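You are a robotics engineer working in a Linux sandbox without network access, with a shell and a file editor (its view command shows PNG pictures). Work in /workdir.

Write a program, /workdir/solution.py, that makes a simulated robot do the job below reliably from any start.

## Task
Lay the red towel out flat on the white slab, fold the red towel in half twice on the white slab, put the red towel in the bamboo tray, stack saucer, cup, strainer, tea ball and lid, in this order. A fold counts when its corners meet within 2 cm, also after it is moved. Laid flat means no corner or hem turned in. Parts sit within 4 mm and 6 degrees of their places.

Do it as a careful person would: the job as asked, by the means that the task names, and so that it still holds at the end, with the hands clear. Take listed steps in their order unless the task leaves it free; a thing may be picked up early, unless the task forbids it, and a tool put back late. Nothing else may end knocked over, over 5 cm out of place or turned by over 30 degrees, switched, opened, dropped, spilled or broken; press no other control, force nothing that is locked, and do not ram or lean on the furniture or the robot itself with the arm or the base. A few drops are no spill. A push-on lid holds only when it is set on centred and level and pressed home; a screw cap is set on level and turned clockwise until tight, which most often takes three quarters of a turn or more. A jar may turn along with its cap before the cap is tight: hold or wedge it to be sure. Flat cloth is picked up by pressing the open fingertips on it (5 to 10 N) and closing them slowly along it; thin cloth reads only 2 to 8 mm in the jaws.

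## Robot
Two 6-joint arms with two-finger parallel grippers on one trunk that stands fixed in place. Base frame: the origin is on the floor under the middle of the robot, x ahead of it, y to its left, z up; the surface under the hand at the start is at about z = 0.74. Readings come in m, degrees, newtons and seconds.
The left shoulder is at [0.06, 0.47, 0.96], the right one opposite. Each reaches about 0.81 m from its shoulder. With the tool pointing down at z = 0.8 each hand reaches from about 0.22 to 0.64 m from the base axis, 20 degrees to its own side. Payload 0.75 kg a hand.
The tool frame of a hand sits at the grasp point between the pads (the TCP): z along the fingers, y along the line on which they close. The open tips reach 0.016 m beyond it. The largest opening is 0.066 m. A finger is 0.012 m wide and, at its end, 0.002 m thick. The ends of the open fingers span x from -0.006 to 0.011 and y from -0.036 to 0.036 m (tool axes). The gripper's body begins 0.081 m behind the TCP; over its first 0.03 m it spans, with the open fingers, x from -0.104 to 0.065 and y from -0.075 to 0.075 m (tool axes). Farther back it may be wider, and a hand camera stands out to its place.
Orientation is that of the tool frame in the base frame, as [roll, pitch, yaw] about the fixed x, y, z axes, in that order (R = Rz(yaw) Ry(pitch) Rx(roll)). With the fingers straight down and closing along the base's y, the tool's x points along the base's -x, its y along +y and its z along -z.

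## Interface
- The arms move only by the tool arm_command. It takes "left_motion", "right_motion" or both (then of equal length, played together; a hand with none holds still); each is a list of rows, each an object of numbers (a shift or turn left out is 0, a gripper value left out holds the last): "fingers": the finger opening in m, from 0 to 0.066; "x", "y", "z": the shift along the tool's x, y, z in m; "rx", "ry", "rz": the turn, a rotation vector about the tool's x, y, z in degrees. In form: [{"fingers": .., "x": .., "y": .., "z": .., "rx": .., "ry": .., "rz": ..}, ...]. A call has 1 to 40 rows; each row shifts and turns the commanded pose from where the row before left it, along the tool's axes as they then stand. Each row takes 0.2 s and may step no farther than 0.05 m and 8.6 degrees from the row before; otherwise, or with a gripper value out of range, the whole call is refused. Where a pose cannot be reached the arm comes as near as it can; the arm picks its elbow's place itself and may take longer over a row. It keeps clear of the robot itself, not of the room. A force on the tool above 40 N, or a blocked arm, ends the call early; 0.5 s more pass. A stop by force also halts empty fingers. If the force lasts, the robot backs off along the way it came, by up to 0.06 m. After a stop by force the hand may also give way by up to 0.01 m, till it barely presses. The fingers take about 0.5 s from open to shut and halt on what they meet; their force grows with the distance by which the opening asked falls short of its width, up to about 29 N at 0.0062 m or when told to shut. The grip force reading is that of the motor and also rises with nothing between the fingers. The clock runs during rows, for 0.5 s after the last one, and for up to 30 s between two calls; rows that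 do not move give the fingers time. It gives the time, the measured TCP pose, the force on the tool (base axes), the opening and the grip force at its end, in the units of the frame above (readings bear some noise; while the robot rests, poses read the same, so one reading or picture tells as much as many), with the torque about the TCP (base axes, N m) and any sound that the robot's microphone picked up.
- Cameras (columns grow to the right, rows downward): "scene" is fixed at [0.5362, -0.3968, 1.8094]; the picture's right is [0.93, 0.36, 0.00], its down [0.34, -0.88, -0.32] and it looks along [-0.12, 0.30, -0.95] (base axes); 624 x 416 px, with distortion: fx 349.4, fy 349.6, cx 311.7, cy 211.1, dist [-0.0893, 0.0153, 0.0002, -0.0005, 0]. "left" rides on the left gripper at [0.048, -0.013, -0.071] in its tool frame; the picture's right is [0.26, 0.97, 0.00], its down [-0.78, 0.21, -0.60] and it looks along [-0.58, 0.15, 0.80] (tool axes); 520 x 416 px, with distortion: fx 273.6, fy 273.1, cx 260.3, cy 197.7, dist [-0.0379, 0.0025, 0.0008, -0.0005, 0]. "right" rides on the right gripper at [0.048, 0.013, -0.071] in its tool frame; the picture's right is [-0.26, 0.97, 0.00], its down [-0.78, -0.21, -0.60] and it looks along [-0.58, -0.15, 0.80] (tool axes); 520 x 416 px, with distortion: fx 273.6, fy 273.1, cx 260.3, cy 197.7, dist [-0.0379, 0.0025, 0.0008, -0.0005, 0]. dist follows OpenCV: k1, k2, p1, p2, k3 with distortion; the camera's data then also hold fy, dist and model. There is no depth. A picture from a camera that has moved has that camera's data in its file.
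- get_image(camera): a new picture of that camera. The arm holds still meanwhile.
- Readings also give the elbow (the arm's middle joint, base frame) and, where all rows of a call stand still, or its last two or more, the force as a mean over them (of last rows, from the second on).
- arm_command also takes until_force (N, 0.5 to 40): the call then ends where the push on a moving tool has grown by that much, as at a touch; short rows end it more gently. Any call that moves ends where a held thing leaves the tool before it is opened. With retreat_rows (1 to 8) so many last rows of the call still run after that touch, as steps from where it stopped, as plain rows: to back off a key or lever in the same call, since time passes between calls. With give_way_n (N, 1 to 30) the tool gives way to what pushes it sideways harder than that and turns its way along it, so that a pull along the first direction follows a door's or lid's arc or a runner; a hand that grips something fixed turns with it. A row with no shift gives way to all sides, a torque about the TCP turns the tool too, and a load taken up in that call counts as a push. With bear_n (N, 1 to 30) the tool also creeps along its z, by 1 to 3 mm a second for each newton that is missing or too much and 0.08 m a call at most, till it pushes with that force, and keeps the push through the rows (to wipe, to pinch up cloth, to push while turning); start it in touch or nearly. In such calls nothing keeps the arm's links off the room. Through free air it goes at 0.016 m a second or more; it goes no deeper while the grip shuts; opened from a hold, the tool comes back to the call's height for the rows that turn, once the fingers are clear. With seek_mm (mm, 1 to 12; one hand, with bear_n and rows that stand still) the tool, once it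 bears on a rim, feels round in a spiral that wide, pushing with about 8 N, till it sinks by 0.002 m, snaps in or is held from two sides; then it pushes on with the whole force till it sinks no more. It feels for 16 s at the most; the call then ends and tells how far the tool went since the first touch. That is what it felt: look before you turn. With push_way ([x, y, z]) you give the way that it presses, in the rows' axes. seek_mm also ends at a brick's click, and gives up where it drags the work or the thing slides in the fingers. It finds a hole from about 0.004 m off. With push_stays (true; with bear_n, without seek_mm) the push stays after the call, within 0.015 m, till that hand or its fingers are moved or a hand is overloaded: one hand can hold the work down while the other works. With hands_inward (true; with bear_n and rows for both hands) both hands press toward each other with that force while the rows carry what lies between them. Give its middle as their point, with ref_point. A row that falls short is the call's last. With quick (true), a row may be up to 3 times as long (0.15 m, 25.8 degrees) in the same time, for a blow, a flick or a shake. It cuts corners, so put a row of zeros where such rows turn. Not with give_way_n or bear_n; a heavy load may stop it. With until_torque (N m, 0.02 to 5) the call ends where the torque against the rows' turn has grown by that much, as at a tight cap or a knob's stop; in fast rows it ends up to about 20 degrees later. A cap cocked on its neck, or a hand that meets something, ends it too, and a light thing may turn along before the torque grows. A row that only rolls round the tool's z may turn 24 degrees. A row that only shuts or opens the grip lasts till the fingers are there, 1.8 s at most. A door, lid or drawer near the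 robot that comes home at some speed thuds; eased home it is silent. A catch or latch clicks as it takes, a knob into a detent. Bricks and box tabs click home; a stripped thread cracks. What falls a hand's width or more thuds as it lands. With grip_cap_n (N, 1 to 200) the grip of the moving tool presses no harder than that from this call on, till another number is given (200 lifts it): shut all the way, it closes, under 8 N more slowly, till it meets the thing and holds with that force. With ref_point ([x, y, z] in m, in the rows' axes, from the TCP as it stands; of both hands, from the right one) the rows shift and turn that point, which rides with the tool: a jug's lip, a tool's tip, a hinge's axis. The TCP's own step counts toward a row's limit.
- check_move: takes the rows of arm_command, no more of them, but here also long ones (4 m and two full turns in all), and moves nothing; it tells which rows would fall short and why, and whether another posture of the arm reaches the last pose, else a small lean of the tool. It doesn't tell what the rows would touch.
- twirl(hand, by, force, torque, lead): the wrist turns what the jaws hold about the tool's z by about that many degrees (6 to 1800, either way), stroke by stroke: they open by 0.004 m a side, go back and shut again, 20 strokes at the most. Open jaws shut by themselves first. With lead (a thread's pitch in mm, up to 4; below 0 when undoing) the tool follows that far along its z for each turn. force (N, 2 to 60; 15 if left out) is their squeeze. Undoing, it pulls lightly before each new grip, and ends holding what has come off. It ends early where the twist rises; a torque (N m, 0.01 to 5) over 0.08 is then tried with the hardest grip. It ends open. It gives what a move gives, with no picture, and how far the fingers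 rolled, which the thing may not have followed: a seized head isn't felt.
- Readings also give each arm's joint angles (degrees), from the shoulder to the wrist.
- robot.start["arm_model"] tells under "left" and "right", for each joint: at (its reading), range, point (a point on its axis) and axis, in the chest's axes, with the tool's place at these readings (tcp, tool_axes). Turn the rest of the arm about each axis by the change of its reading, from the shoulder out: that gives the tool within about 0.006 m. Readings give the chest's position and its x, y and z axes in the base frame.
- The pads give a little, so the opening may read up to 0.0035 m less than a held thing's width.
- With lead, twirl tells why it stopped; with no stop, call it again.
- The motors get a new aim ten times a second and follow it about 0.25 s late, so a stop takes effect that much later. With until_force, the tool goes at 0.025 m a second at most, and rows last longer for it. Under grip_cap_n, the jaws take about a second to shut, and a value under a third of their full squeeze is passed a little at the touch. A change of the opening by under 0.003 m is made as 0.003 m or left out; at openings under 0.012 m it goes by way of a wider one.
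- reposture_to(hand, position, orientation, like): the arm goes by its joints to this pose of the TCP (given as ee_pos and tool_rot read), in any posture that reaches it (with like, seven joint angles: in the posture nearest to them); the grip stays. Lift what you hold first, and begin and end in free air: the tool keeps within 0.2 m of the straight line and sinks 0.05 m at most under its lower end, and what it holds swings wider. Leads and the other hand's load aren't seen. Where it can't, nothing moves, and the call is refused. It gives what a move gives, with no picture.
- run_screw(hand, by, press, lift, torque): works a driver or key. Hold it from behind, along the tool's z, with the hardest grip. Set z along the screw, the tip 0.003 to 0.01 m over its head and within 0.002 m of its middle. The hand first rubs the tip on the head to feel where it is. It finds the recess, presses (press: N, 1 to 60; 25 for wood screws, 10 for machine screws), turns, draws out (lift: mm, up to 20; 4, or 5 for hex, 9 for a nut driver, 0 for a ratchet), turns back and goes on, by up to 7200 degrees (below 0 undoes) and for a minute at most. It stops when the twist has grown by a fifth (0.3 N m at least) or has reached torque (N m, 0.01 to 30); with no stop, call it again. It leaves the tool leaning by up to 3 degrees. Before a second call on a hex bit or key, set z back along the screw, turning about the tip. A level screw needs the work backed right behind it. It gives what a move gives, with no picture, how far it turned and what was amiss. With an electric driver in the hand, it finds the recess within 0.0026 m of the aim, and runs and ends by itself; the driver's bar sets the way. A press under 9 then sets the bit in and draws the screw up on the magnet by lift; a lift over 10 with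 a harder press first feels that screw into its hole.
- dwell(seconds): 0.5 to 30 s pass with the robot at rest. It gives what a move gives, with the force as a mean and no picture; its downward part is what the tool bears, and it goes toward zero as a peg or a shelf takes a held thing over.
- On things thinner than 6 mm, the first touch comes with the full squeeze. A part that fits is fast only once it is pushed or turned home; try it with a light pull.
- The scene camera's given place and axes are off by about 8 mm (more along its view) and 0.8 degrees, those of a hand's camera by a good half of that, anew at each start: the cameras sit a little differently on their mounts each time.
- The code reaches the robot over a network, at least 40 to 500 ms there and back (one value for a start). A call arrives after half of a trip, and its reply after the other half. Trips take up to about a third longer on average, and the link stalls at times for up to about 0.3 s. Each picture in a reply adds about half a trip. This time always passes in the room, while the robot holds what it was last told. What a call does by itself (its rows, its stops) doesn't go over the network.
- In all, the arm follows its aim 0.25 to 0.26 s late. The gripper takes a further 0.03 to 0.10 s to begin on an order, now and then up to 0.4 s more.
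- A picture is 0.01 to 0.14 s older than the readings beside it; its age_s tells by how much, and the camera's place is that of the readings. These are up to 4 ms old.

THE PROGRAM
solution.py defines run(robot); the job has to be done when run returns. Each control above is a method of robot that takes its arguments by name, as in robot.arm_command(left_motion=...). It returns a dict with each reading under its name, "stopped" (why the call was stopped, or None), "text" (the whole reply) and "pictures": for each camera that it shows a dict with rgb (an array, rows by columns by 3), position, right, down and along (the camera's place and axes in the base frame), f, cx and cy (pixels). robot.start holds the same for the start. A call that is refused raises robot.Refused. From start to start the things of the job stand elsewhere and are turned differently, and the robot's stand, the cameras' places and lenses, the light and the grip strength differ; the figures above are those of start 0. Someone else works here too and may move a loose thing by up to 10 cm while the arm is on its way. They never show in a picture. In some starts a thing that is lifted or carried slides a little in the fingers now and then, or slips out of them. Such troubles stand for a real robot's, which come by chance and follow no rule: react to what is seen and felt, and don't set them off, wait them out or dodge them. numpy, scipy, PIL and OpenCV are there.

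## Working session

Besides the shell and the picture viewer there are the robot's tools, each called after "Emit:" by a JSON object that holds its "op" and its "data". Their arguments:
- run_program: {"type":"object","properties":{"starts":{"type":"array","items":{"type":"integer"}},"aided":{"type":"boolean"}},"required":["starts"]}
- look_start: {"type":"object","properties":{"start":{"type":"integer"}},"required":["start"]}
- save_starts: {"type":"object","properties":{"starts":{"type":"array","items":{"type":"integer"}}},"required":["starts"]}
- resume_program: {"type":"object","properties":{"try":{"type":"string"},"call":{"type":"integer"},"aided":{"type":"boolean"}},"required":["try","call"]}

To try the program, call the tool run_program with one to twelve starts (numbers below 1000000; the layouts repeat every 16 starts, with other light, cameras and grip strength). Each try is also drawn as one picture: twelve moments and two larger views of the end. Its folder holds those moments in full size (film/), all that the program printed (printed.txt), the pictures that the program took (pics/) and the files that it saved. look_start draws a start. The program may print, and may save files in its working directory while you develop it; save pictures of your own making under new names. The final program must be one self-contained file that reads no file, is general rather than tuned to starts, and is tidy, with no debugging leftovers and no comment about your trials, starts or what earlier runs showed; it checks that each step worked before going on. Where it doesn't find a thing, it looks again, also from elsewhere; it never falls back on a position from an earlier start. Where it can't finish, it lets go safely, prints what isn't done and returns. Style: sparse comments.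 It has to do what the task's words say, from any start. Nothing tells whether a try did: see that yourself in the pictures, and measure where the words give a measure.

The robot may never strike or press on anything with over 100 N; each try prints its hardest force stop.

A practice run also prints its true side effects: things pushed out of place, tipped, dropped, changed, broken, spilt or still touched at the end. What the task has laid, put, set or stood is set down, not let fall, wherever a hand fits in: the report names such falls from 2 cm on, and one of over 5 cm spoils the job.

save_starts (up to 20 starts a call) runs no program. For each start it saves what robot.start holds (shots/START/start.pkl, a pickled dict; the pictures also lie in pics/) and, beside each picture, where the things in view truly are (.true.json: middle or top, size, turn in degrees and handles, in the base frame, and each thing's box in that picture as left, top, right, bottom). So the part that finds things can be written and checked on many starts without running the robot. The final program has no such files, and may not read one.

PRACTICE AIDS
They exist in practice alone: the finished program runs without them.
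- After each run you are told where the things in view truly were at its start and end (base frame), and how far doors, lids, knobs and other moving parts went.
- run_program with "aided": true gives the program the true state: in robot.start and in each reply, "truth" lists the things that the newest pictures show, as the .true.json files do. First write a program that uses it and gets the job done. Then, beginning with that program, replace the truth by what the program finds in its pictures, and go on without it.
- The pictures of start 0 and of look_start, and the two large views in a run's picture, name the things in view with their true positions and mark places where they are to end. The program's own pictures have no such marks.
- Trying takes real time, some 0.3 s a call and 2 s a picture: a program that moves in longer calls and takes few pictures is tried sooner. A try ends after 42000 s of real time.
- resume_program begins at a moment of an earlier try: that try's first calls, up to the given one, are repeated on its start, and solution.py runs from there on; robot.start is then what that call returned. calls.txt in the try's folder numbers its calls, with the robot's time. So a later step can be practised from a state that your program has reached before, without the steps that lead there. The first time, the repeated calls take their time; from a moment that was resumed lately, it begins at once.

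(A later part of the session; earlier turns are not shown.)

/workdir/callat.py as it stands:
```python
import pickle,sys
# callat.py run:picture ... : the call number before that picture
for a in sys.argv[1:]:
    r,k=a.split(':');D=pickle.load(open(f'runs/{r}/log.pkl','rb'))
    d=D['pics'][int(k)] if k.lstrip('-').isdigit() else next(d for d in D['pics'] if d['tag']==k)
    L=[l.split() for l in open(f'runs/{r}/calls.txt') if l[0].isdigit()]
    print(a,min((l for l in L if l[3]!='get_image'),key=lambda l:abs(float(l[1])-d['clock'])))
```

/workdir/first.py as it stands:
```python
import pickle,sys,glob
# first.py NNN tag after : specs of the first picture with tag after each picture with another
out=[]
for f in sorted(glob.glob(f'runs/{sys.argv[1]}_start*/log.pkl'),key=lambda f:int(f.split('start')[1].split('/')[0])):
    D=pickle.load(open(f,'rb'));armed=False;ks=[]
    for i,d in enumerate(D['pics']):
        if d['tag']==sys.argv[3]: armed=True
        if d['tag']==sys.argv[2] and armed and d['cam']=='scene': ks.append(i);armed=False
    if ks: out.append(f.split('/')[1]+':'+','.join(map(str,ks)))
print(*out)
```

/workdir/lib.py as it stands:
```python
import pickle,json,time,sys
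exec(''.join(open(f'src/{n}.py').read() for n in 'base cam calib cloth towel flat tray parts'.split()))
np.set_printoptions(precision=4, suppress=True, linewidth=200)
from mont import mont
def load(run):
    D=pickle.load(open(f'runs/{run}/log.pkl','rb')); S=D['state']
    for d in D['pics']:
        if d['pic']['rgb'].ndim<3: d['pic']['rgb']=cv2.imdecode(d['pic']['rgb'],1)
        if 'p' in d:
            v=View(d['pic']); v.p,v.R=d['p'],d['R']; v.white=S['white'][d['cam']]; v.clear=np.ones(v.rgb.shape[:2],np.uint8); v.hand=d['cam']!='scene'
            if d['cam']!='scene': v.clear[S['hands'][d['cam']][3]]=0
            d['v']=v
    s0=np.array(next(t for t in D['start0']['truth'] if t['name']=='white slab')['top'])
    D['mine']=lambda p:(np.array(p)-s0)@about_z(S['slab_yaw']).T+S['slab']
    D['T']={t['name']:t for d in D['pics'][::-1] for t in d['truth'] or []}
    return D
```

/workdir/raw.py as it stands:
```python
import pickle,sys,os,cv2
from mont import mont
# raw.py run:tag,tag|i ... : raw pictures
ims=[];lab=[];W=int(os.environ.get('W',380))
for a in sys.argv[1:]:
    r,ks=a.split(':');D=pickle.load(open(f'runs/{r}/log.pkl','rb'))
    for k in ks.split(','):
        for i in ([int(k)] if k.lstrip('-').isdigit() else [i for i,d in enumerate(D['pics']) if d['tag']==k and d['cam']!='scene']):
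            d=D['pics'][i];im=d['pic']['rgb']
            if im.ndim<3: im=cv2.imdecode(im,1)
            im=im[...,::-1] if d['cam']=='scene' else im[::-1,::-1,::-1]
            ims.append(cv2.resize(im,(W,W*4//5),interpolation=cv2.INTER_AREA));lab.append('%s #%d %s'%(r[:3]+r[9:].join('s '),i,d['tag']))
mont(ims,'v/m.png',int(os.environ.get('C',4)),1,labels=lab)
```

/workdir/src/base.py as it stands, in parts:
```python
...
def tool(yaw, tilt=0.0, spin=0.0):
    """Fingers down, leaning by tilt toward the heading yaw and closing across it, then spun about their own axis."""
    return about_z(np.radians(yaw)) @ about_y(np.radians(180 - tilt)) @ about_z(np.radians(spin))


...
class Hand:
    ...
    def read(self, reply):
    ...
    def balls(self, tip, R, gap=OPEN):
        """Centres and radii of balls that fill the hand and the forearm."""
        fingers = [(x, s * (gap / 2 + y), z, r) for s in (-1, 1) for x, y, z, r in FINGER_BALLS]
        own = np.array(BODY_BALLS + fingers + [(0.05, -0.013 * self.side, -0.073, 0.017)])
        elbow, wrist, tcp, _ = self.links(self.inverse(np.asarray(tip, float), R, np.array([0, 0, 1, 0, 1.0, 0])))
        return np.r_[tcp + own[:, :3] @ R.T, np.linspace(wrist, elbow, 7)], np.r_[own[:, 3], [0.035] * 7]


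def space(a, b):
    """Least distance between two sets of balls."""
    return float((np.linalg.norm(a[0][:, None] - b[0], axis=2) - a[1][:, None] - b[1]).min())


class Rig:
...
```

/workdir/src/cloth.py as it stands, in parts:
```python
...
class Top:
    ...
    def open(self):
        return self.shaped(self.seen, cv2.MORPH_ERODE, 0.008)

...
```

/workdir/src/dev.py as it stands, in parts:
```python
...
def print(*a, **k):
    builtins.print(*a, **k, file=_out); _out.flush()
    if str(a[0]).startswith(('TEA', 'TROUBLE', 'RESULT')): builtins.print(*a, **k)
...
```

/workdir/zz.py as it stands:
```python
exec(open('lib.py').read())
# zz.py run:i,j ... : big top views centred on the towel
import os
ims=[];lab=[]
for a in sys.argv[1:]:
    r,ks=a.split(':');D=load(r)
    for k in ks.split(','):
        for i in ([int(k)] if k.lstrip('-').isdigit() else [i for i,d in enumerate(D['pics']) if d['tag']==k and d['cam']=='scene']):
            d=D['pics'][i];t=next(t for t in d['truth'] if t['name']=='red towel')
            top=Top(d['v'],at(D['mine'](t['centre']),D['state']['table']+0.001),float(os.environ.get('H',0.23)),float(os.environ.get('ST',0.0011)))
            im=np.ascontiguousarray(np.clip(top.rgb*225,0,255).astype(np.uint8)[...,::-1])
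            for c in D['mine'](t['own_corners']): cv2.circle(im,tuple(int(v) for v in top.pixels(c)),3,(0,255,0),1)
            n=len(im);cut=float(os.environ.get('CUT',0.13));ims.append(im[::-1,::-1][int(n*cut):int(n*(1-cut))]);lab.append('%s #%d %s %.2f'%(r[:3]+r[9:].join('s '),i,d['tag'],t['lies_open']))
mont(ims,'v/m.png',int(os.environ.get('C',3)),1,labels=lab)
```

```bash
cd /workdir; python3 sum.py 136 | cut -c1-520
```

```text
== 0 H45 taut435(0:24,2:5) taut315(3:28,2:5) 83 S6 87 S1 96 k3:- S3 96 S3 97 k3:- S3 97 k3:- <X flatten/smooth 274>
   H45 taut429(0:15,2:25) taut335(0:14,1:16) 80 S6 87 S2 98 k2:9 <FLAT 0.98 0.758 440.8> <CHECK False [[0, 0, 3, -9], [1, 5, 9, 9]]> FOLD(21 54) <X first_fold/folded 474>
   <TROUBLE the towel did not come out neatly folded>
== 1 H42 taut359(3:33,1:31) H38 taut362(3:8,1:35) H36 taut379(3:7,1:22) H42 taut404(3:40,1:22) taut338(3:34,2:31) 74 S6 <!! hands 10 mm apart 316.2> 80 S6 85 S1 94 S1 99 <FLAT 0.99 0.75 388.0> <CHECK True [[3, 5, 6, 6], [4, 6, 8, 8]]> FOLD(3 4) <CHECK False [[17, 16, 8, 5], [-1, 1, 0, -2]]> FOLD(10 7 17 14 20) <SLIP [(0> <X stow/lead/draw 484>
   <TROUBLE the towel did not come out neatly folded>
== 2 H45 taut432(2:7,0:29) taut321(2:7,3:20) 83 S6 93 S1 95 S1 96 <FLAT 0.96 0.755 226.1> <CHECK True [[5, 7, 7, 9], [10, 10, 10, 12]]> FOLD(5 7) <CHECK False [[-56, 2, 4, 6], [-8, 18, 10, -11]]> FOLD(13 46 61 6 61) <X second_fold/folded 304>
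   H32 <X flatten/take_diagonal/take_end/end_of 342>
   <TROUBLE the towel did not come out neatly folded>
== 3 H40 taut431(0:29,2:45) taut304(3:5,2:47) 86 S6 94 S2 98 S2 98 S3 98 k3:- S3 97 S2 99 S3 98 S1 99 k3:- S3 98 k3:9 <X flatten/smooth 332>
   <TROUBLE the towel did not come out neatly folded>
== 4 H45 taut427(2:10,0:11) taut343(2:9,3:83) 70 S1 89 S0 85 S1 87 S0 86 <X flatten/smooth 246>
   H45 taut423(1:22,3:30) taut234(0:23,3:28) 70 <X flatten/smooth 346>
   <TROUBLE the towel did not come out neatly folded>
== 5 H43 taut405(0:27,2:20) H41 taut397(0:26,2:19) H43 taut420(0:26,2:13) taut333(3:11,2:13) 66 S6 69 S6 69 S6 72 S2 78 S6 84 S2 93 S2 91 S3 92 S2 94 S3 90 <X flatten/smooth 576>
   <TROUBLE the towel did not come out neatly folded>
== 6 H40 taut427(0:19,2:52) miss taut293(3:21,2:53) 80 S6 83 S6 90 S1 98 S2 99 k1:7 <FLAT 0.99 0.759 329.5> <CHECK True [[6, 3, 5, 5], [8, 8, 8, 10]]> FOLD(27 7) <X first_fold/folded 370>
   <TROUBLE the towel did not come out neatly folded>
== 7 H45 taut400(0:23,2:31) H40 taut435(0:25,2:30) taut340(0:25,1:5) 87 S6 <!! hands 8 mm apart 237.2> <!! hands 11 mm apart 242.3> <!! hands 7 mm apart 245.5> 96 S0 96 S0 96 k0:- S0 96 S0 96 k0:7 <X flatten/smooth 346>
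   <TROUBLE the towel did not come out neatly folded>
== 8 H44 taut434(0:25,2:10) taut318(0:26,1:16) 97 k0:8 k1:- S1 97 k0:- S0 97 k0:8 S0 96 k0:9 <X flatten/smooth 280>
   H45 taut430(3:26,1:12) taut339(3:27,2:8) 84 S6 90 S1 98 k1:8 <FLAT 0.97 0.753 472.3> <CHECK True [[3, 3, 5, 2], [6, 6, 8, 8]]> FOLD(23 4) <CHECK False [[5, 7, 5, 5], [15, 13, 12, 15]]> FOLD(27 12 21 15 27) <X second_fold/folded 562>
   <TROUBLE the towel did not come out neatly folded>
== 9 H37 taut404(0:24,2:18) H45 taut406(0:14,2:18) taut319(3:19,2:18) 78 S6 <!! hands 11 mm apart 229.3> 84 S2 94 S3 94 k3:7 S3 93 k2:- k3:8 S2 96 S1 97 k2:- k3:9 S2 98 k2:- k3:11 S2 98 k3:8 <X flatten/smooth 428>
   <TROUBLE the towel did not come out neatly folded>
== 10 H23 H43 taut436(2:32,0:27) taut344(2:33,3:30) 50 <X flatten/smooth 198>
   H45 taut429(2:17,0:11) taut311(1:10,0:11) 84 S6 90 S1 97 S3 96 S2 99 S3 97 S2 99 S3 97 <X flatten/smooth 462>
   <TROUBLE the towel did not come out neatly folded>
== 11 H39 taut397(0:18,2:32) H45 taut433(0:31,2:32) taut337(3:6,2:32) 82 S6 92 S2 96 S2 96 <FLAT 0.96 0.762 342.2> <CHECK False [[-1, 2, 3, 3], [14, 12, 8, 4]]> FOLD(33 12) <X first_fold/folded 373>
   <TROUBLE the towel did not come out neatly folded>
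```

```bash
cd /workdir; H=.25 ST=.0016 C=6 CUT=0.1 python3 zz.py $(python3 first.py 136 smooth taut); cp v/m.png v/a.png;  H=.25 ST=.0016 C=6 CUT=0.1 python3 zz.py $(python3 first.py 136 take_long_edge taut); python3 -c "
import cv2,numpy as np
cv2.imwrite('v/m.png',np.vstack([cv2.imread('v/m.png'),cv2.imread('v/a.png')]))"; grep -h -E "^(flat|pinched|arched|hang|touch|FOLD)" runs/136_start*/mine.txt | cut -c1-200
```

```text
flat t=441 pairs 384 378 cross 270 264 all 475 [[135, -200, 3], [131, 184, 18], [-133, 192, 6], [-135, -185, 3]] hands [126, -186, 120] [-117, 177, 116] 0.066 0.066
pinched t=454 pairs 386 383 cross 199 229 all 445 [[86, -206, 7], [113, 178, 14], [-115, 191, 3], [-113, -192, 3]] hands [0, -162, 1] [-1, 163, 5] 0.0025 0.0021
hang t=460 pairs 381 380 cross 24 30 all 392 [[-145, -205, 52], [-124, 175, 46], [-149, 187, 34], [-154, -193, 33]] hands [-149, -168, 151] [-149, 167, 152] 0.0025 0.0021
touch t=462 pairs 368 373 cross 22 64 all 385 [[-139, -202, 2], [-102, 164, 10], [-163, 182, 1], [-158, -191, 4]] hands [-54, -166, 40] [-65, 171, 46] 0.0025 0.0021
FOLD t=471 pairs 359 373 cross 21 54 all 384 [[50, 198, 2], [21, -160, 3], [68, -186, 2], [68, 187, 3]]
flat t=388 pairs 385 393 cross 263 272 all 472 [[-134, -191, 1], [-137, 194, 1], [135, 197, 4], [129, -196, 10]] hands [123, -180, 118] [-124, 180, 115] 0.0657 0.0657
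pinched t=398 pairs 390 395 cross 224 233 all 455 [[-114, -195, 1], [-121, 195, 1], [112, 197, 4], [109, -197, 11]] hands [-3, -166, 3] [-5, 165, 2] 0.0021 0.0021
hang t=404 pairs 385 386 cross 28 15 all 389 [[-158, -191, 37], [-154, 194, 26], [-139, 197, 28], [-131, -189, 45]] hands [-151, -170, 155] [-147, 173, 148] 0.0021 0.0021
touch t=406 pairs 386 392 cross 5 23 all 392 [[-163, -191, 1], [-163, 195, 1], [-140, 198, 3], [-158, -193, 1]] hands [-60, -176, 41] [-61, 171, 49] 0.0021 0.0021
FOLD t=414 pairs 387 391 cross 3 4 all 391 [[66, 194, 2], [68, -193, 1], [64, -196, 1], [64, 196, 1]]
arched t=436 pairs 333 338 cross 3 4 all 338 [[-167, 62, 2], [166, 67, 1], [168, 63, 1], [-170, 61, 1]]
pinched t=449 pairs 297 303 cross 4 4 all 303 [[-156, 60, 2], [141, 52, 2], [144, 49, 1], [-159, 58, 1]] hands [-530, -156, 290] [-4, 3, 10] 0.0659 0.0055
hang t=458 pairs 41 13 cross 27 10 all 41 [[-162, 73, 54], [-142, 39, 41], [-149, 41, 35], [-152, 53, 39]] hands [-699, 84, 290] [-150, 0, 193] 0.0659 0.0053
touch t=459 pairs 13 9 cross 17 14 all 19 [[-139, 88, 1], [-133, 77, 1], [-146, 71, 2], [-152, 77, 1]] hands [-699, 84, 290] [-59, 6, 75] 0.0659 0.0053
FOLD t=468 pairs 10 7 cross 17 14 all 20 [[70, 88, 1], [61, 85, 1], [52, 96, 2], [58, 100, 1]]
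flat t=342 pairs 394 378 cross 265 258 all 480 [[-129, -206, 4], [-128, 188, 1], [130, 198, 1], [134, -179, 22]] hands [128, -166, 122] [-117, 173, 116] 0.066 0.066
pinched t=353 pairs 394 391 cross 203 230 all 462 [[-98, -211, 4], [-117, 182, 1], [112, 200, 1], [104, -191, 22]] hands [-3, -162, 4] [-5, 164, 2] 0.0024 0.0028
hang t=360 pairs 394 383 cross 48 16 all 409 [[-141, -214, 68], [-147, 178, 27], [-142, 193, 26], [-107, -188, 46]] hands [-146, -172, 150] [-148, 172, 146] 0.0024 0.0028
touch t=361 pairs 389 379 cross 36 13 all 401 [[-145, -209, 5], [-159, 180, 3], [-153, 192, 2], [-119, -185, 1]] hands [-64, -171, 50] [-62, 168, 48] 0.0024 0.0028
FOLD t=370 pairs 394 373 cross 33 12 all 405 [[50, 204, 7], [64, -189, 3], [62, -201, 4], [52, 172, 1]]
flat t=226 pairs 392 380 cross 275 259 all 472 [[-136, 196, 1], [-130, -196, 5], [129, -189, 1], [139, 192, 1]] hands [112, -174, 121] [-126, 180, 117] 0.0661 0.0655
pinched t=235 pairs 393 376 cross 232 228 all 452 [[-117, 197, 1], [-114, -196, 5], [113, -182, 1], [115, 193, 1]] hands [-2, -163, 2] [-4, 164, 2] 0.0023 0.0023
hang t=241 pairs 388 383 cross 12 28 all 392 [[-164, 199, 27], [-174, -189, 29], [-146, -193, 26], [-157, 190, 31]] hands [-149, -171, 146] [-150, 171, 148] 0.0023 0.0023
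touch t=243 pairs 389 392 cross 17 12 all 394 [[-169, 196, 2], [-167, -193, 8], [-156, -198, 5], [-152, 194, 3]] hands [-62, -172, 45] [-60, 171, 41] 0.0023 0.0023
FOLD t=252 pairs 390 391 cross 5 7 all 395 [[68, -200, 6], [65, 190, 11], [62, 195, 7], [67, -196, 4]]
arched t=271 pairs 338 338 cross 5 6 all 342 [[173, 65, 6], [-165, 61, 11], [-169, 58, 7], [169, 63, 4]]
pinched t=285 pairs 299 310 cross 11 7 all 310 [[149, 65, 5], [-150, 55, 10], [-155, 52, 6], [155, 57, 9]] hands [-479, -153, 289] [-3, 3, 7] 0.0661 0.0043
hang t=294 pairs 51 52 cross 49 14 all 63 [[-147, 53, 38], [-194, 39, 49], [-182, 40, 42], [-154, 15, 7]] hands [-662, 72, 289] [-151, 0, 193] 0.0661 0.0041
touch t=296 pairs 16 48 cross 66 6 all 66 [[-174, 59, 2], [-183, 49, 10], [-187, 45, 8], [-220, 11, 1]] hands [-662, 72, 289] [-60, 2, 78] 0.0661 0.0041
FOLD t=304 pairs 13 46 cross 61 6 all 61 [[67, 67, 1], [63, 76, 10], [59, 80, 8], [28, 113, 1]]
flat t=330 pairs 389 389 cross 270 272 all 478 [[-136, -197, 1], [-135, 193, 1], [137, 196, 5], [133, -193, 19]] hands [124, -184, 119] [-122, 181, 116] 0.066 0.066
pinched t=346 pairs 391 390 cross 230 235 all 459 [[-114, -199, 1], [-120, 192, 1], [115, 199, 5], [115, -191, 18]] hands [1, -165, 2] [-3, 167, 2] 0.0029 0.0021
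hang t=353 pairs 391 384 cross 35 11 all 395 [[-162, -198, 37], [-143, 193, 29], [-132, 196, 28], [-128, -189, 39]] hands [-149, -170, 157] [-148, 174, 149] 0.0029 0.0021
touch t=356 pairs 393 376 cross 35 21 all 399 [[-171, -197, 1], [-167, 196, 1], [-147, 201, 1], [-144, -175, 1]] hands [-61, -172, 37] [-64, 172, 47] 0.0029 0.0021
FOLD t=367 pairs 391 378 cross 27 7 all 397 [[69, 198, 5], [67, -193, 1], [63, -199, 1], [50, 179, 1]]
flat t=472 pairs 395 376 cross 267 271 all 472 [[-133, -195, 1], [-134, 200, 2], [136, 187, 12], [134, -188, 13]] hands [131, -183, 113] [-125, 185, 117] 0.0661 0.0655
pinched t=486 pairs 395 391 cross 227 234 all 456 [[-114, -196, 1], [-119, 199, 2], [115, 197, 9], [112, -194, 12]] hands [1, -168, 1] [-1, 168, 2] 0.0025 0.0022
hang t=493 pairs 390 388 cross 29 8 all 390 [[-148, -194, 43], [-137, 196, 33], [-129, 194, 33], [-122, -193, 55]] hands [-149, -172, 163] [-152, 177, 150] 0.0022 0.0022
touch t=495 pairs 392 375 cross 25 5 all 392 [[-166, -193, 1], [-162, 199, 2], [-158, 196, 1], [-145, -179, 1]] hands [-59, -174, 31] [-65, 173, 42] 0.0022 0.0022
FOLD t=505 pairs 392 376 cross 23 4 all 392 [[67, 195, 1], [68, -198, 1], [64, -196, 1], [49, 180, 1]]
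arched t=529 pairs 338 322 cross 23 4 all 338 [[-168, 65, 1], [170, 66, 1], [169, 62, 1], [-153, 48, 1]]
pinched t=542 pairs 300 293 cross 22 4 all 300 [[-148, 71, 2], [152, 66, 2], [150, 63, 1], [-142, 50, 1]] hands [-578, -160, 291] [-2, 3, 3] 0.0661 0.0098
hang t=551 pairs 35 12 cross 36 13 all 36 [[-169, 71, 26], [-146, 45, 28], [-159, 49, 28], [-153, 40, 22]] hands [-773, 40, 291] [-154, -1, 186] 0.0661 0.009
touch t=553 pairs 27 11 cross 22 16 all 27 [[-141, 99, 1], [-114, 95, 4], [-126, 85, 2], [-136, 78, 1]] hands [-773, 40, 291] [-57, 8, 74] 0.0661 0.009
FOLD t=562 pairs 27 12 cross 21 15 all 27 [[68, 98, 1], [69, 71, 4], [58, 80, 2], [49, 88, 1]]
```

View /workdir/v/m.png

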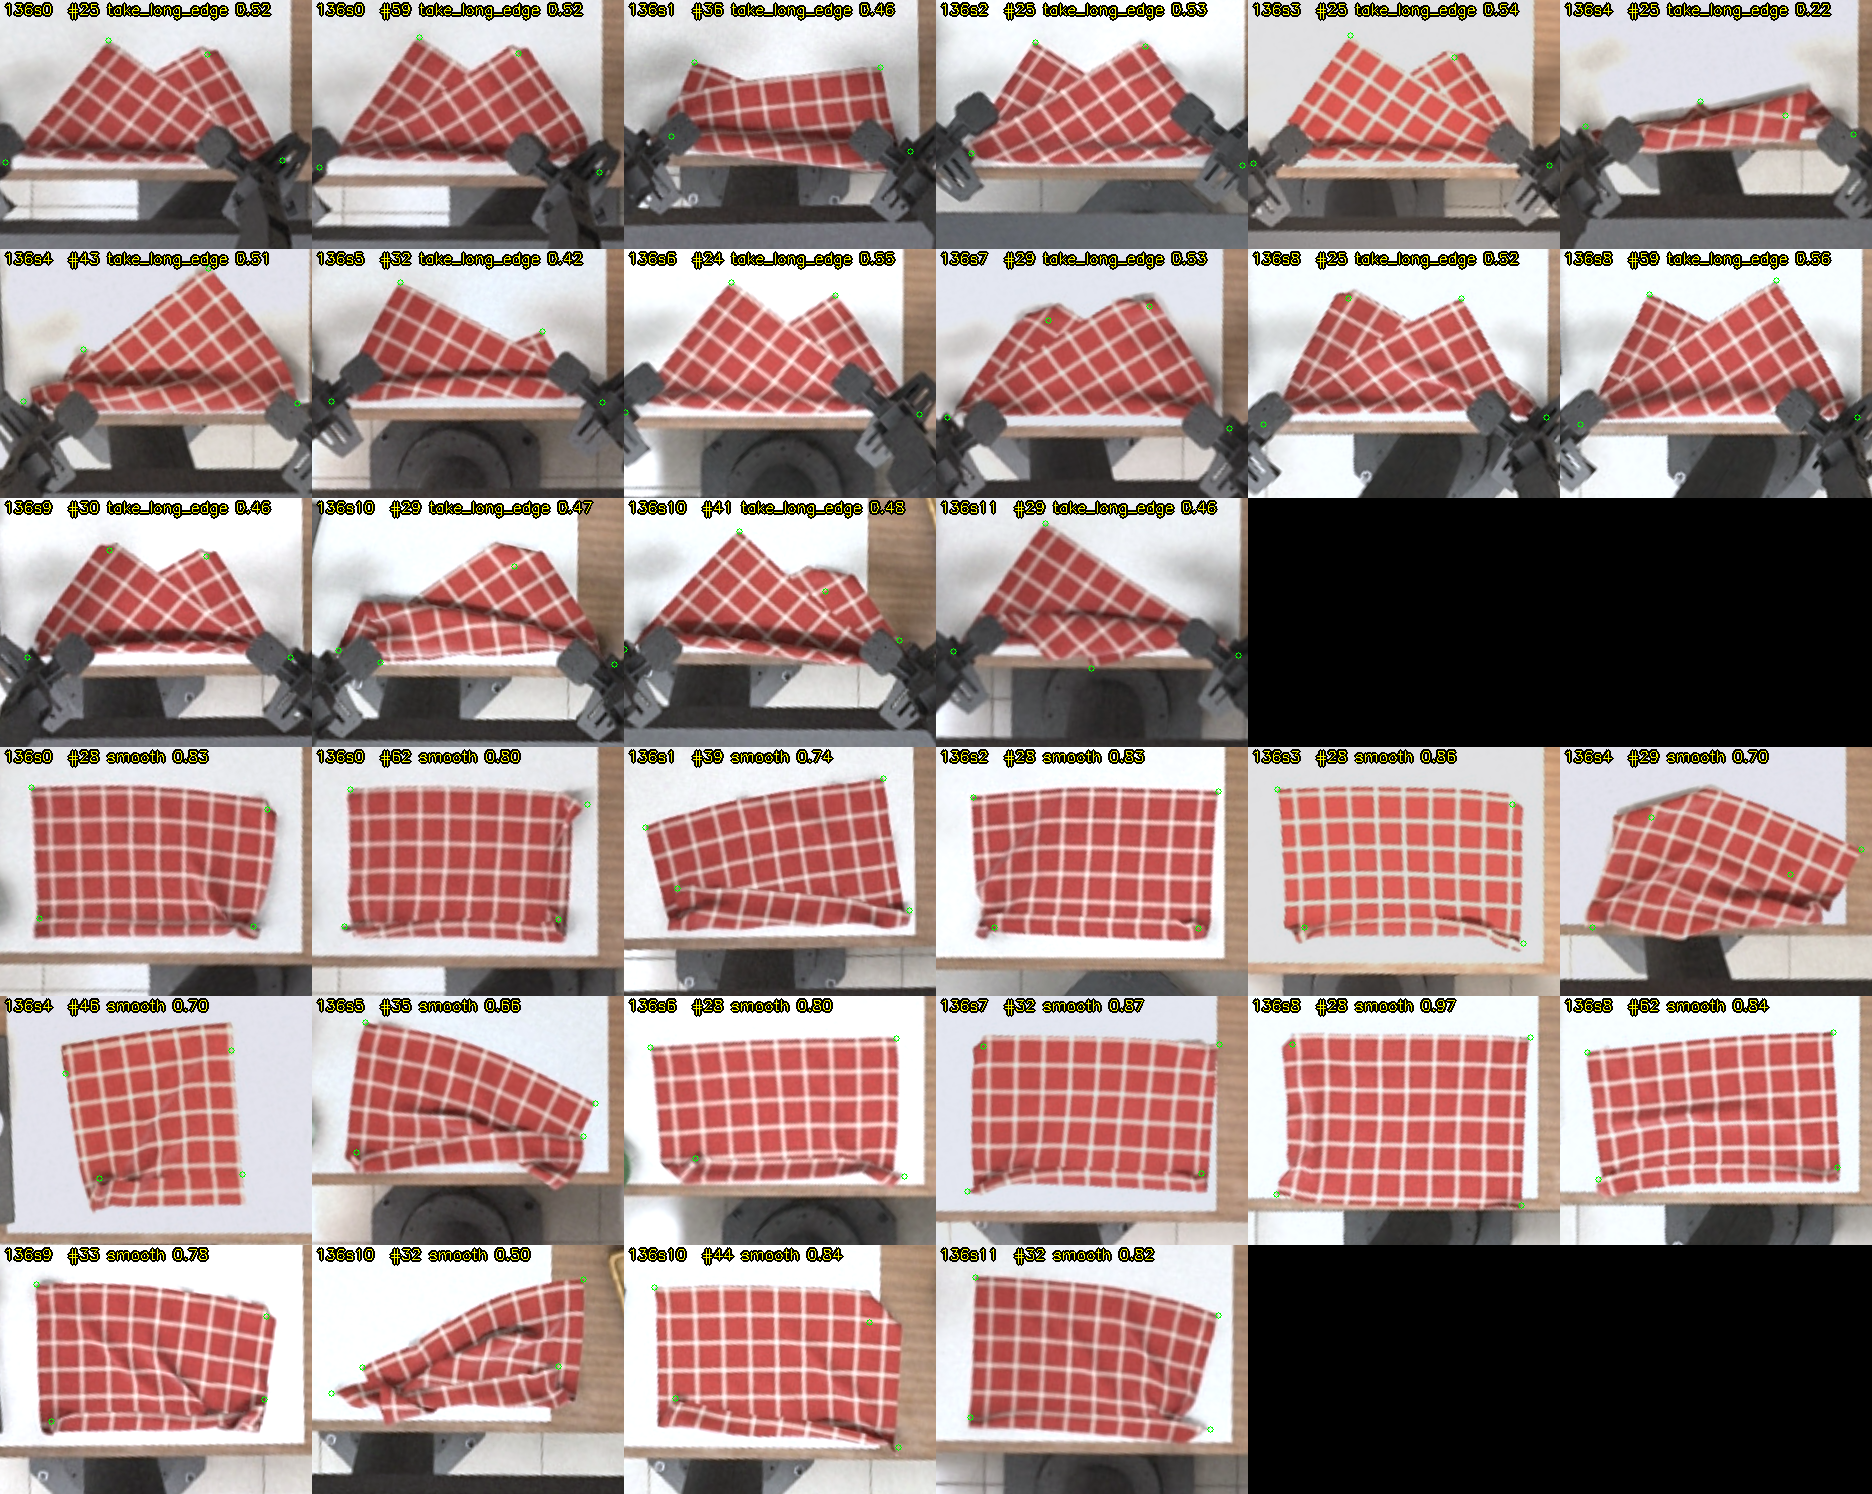

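```bash
cd /workdir && W=380 C=5 python3 raw.py "136_start1:half shut,side,arch" "136_start2:half shut,side,arch" "136_start8:half shut,side,arch" "136_start0:half shut" "136_start11:half shut" 136_start6:side
```

```text
(no output)
```

View /workdir/v/m.png

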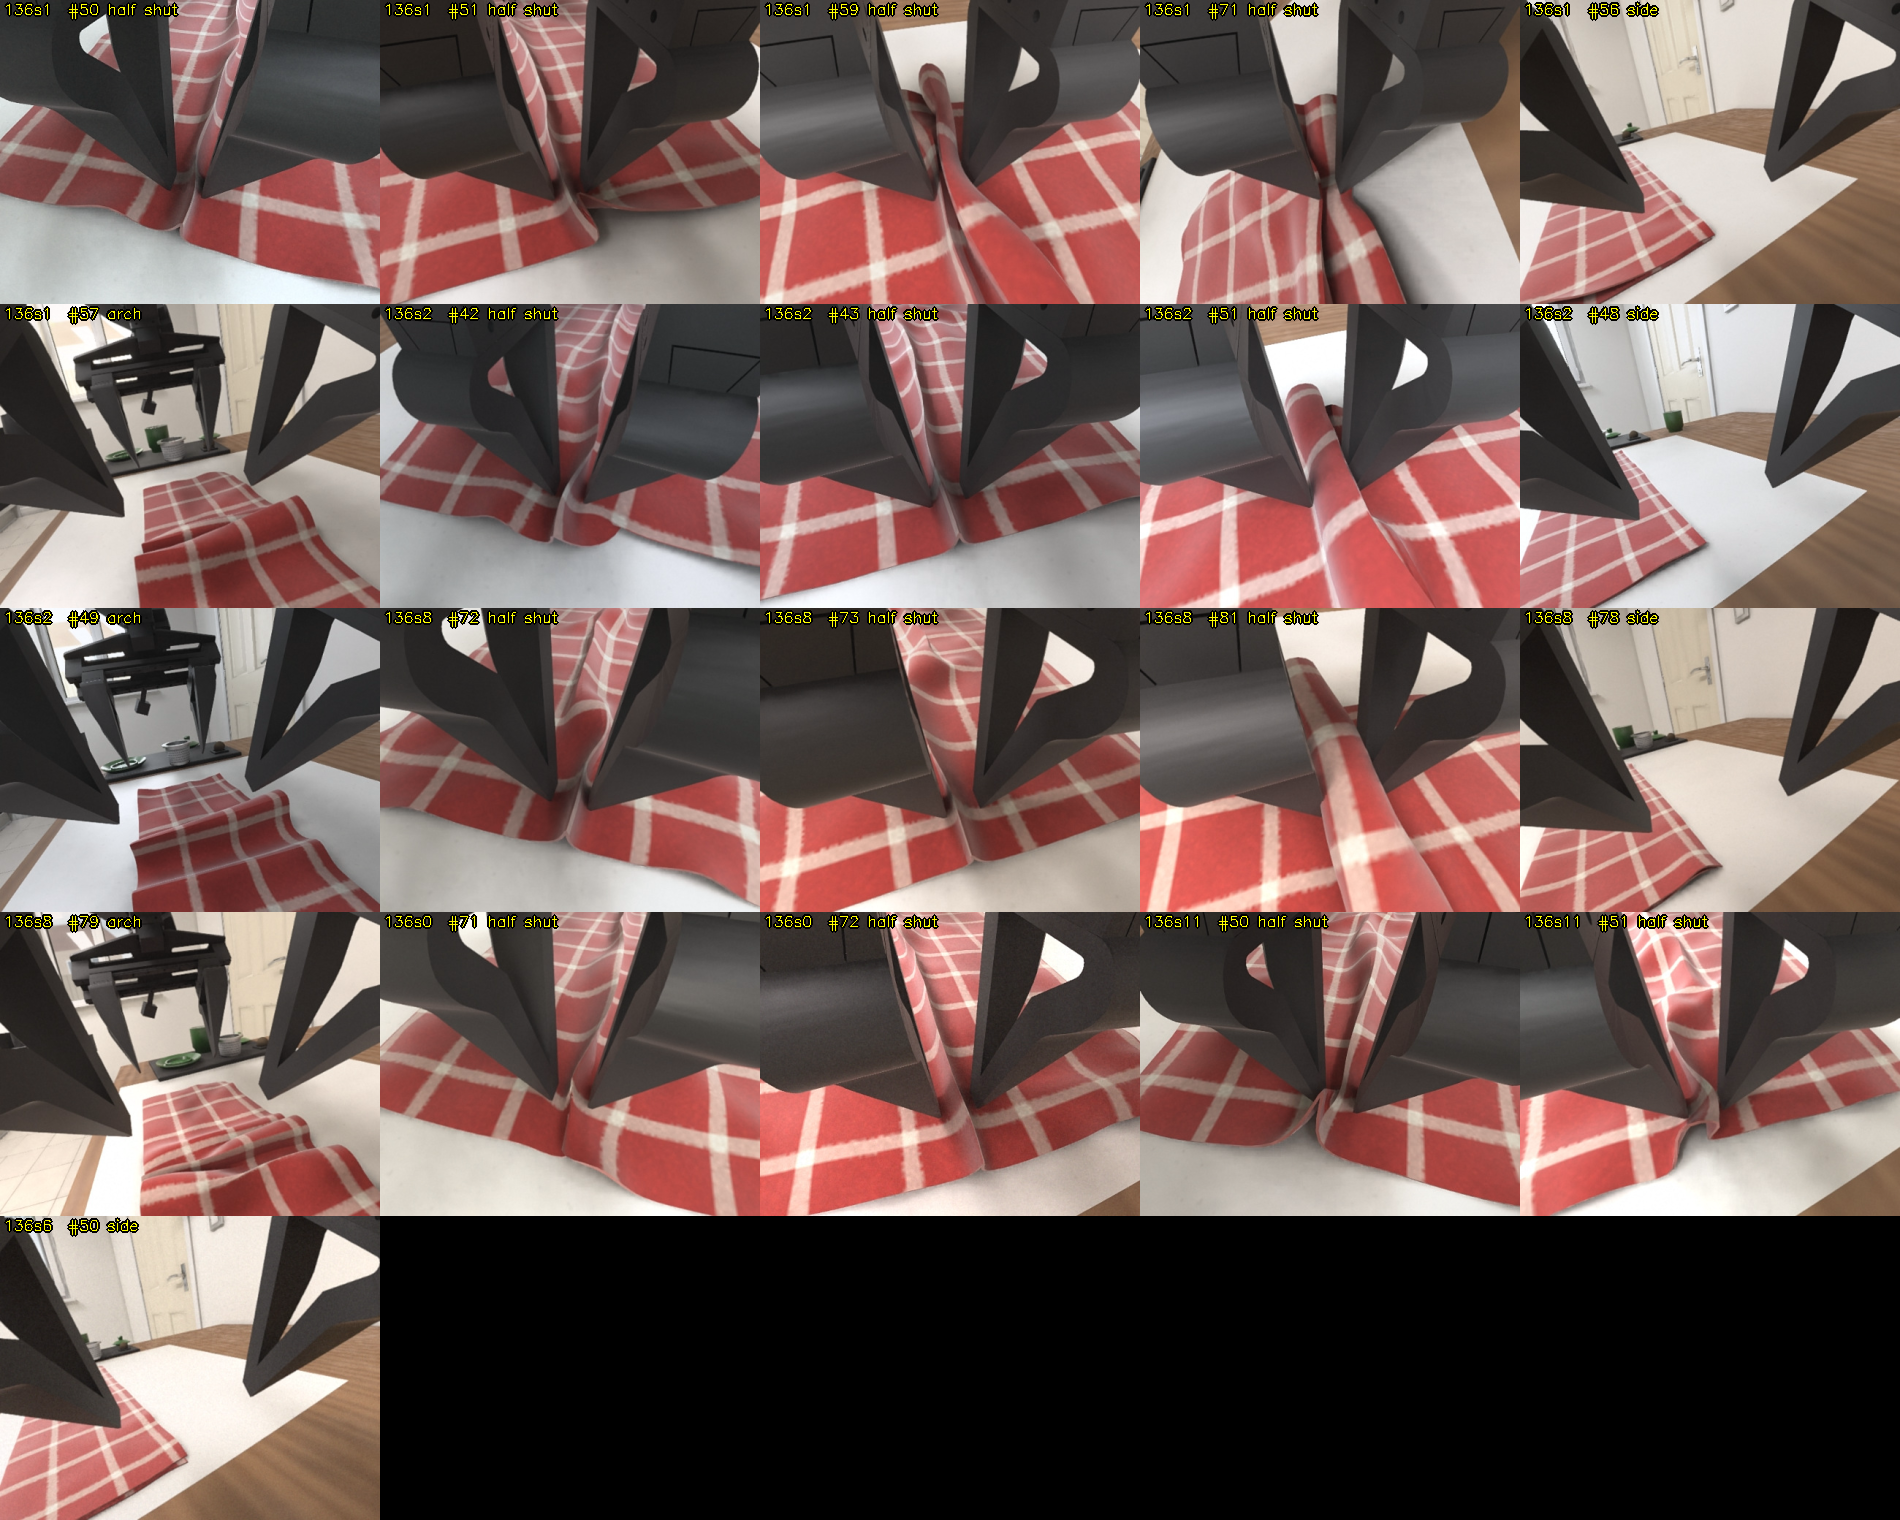

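```bash
cd /workdir; python3 - <<'E'
exec(open('lib.py').read())
import types
rig=Rig(types.SimpleNamespace(start=pickle.load(open('shots/0/start.pkl','rb'))))
for t in (37,40,42,44,46,48):
    o=[]
    for span in (0.062,0.05,0.04,0.03,0.02):
        B=[h.balls([0.41,h.side*span/2,0.745],tool(-90*h.side,t)) for h in rig.hands]
        o.append(round(space(*B)*1000))
    c,r=B[0]; print(t,o,'low',((c[:,2]-r)[np.r_[:14,22]].min()-0.74).round(3),(c[:,2]-r)[14:18]-0.74)
E
python3 callat.py 136_start1:57 136_start2:49 136_start8:79 136_start1:folded 136_start2:folded 136_start6:flat 136_start8:flat 136_start11:flat 136_start0:flat; W=480 C=4 python3 raw.py 126_start1:arch,arched 128_start1:arch 129_start1:arch 133_start2:arch 133_start7:arch 127_start1:arch,arched "125_start1:half shut"
```

```text
37 [17, 5, -5, -15, -25] low 0.031 [0.003  0.0106 0.0225 0.0365]
40 [34, 22, 12, 2, -8] low 0.026 [0.0028 0.01   0.0212 0.0343]
42 [45, 33, 23, 13, 3] low 0.023 [0.0027 0.0095 0.0203 0.0328]
44 [55, 43, 33, 23, 13] low 0.019 [0.0026 0.0091 0.0193 0.0312]
46 [57, 45, 35, 25, 15] low 0.016 [0.0025 0.0086 0.0183 0.0295]
48 [57, 45, 35, 25, 15] low 0.013 [0.0023 0.0081 0.0173 0.0277]
136_start1:57 ['234', '431.0', 's', 'arm_command']
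136_start2:49 ['157', '266.9', 's', 'arm_command']
136_start8:79 ['270', '523.9', 's', 'arm_command']
136_start1:folded ['225', '414.3', 's', 'arm_command']
136_start2:folded ['149', '251.6', 's', 'arm_command']
136_start6:flat ['150', '329.5', 's', 'arm_command']
136_start8:flat ['243', '472.3', 's', 'arm_command']
136_start11:flat ['188', '342.2', 's', 'arm_command']
136_start0:flat ['242', '440.8', 's', 'arm_command']
```

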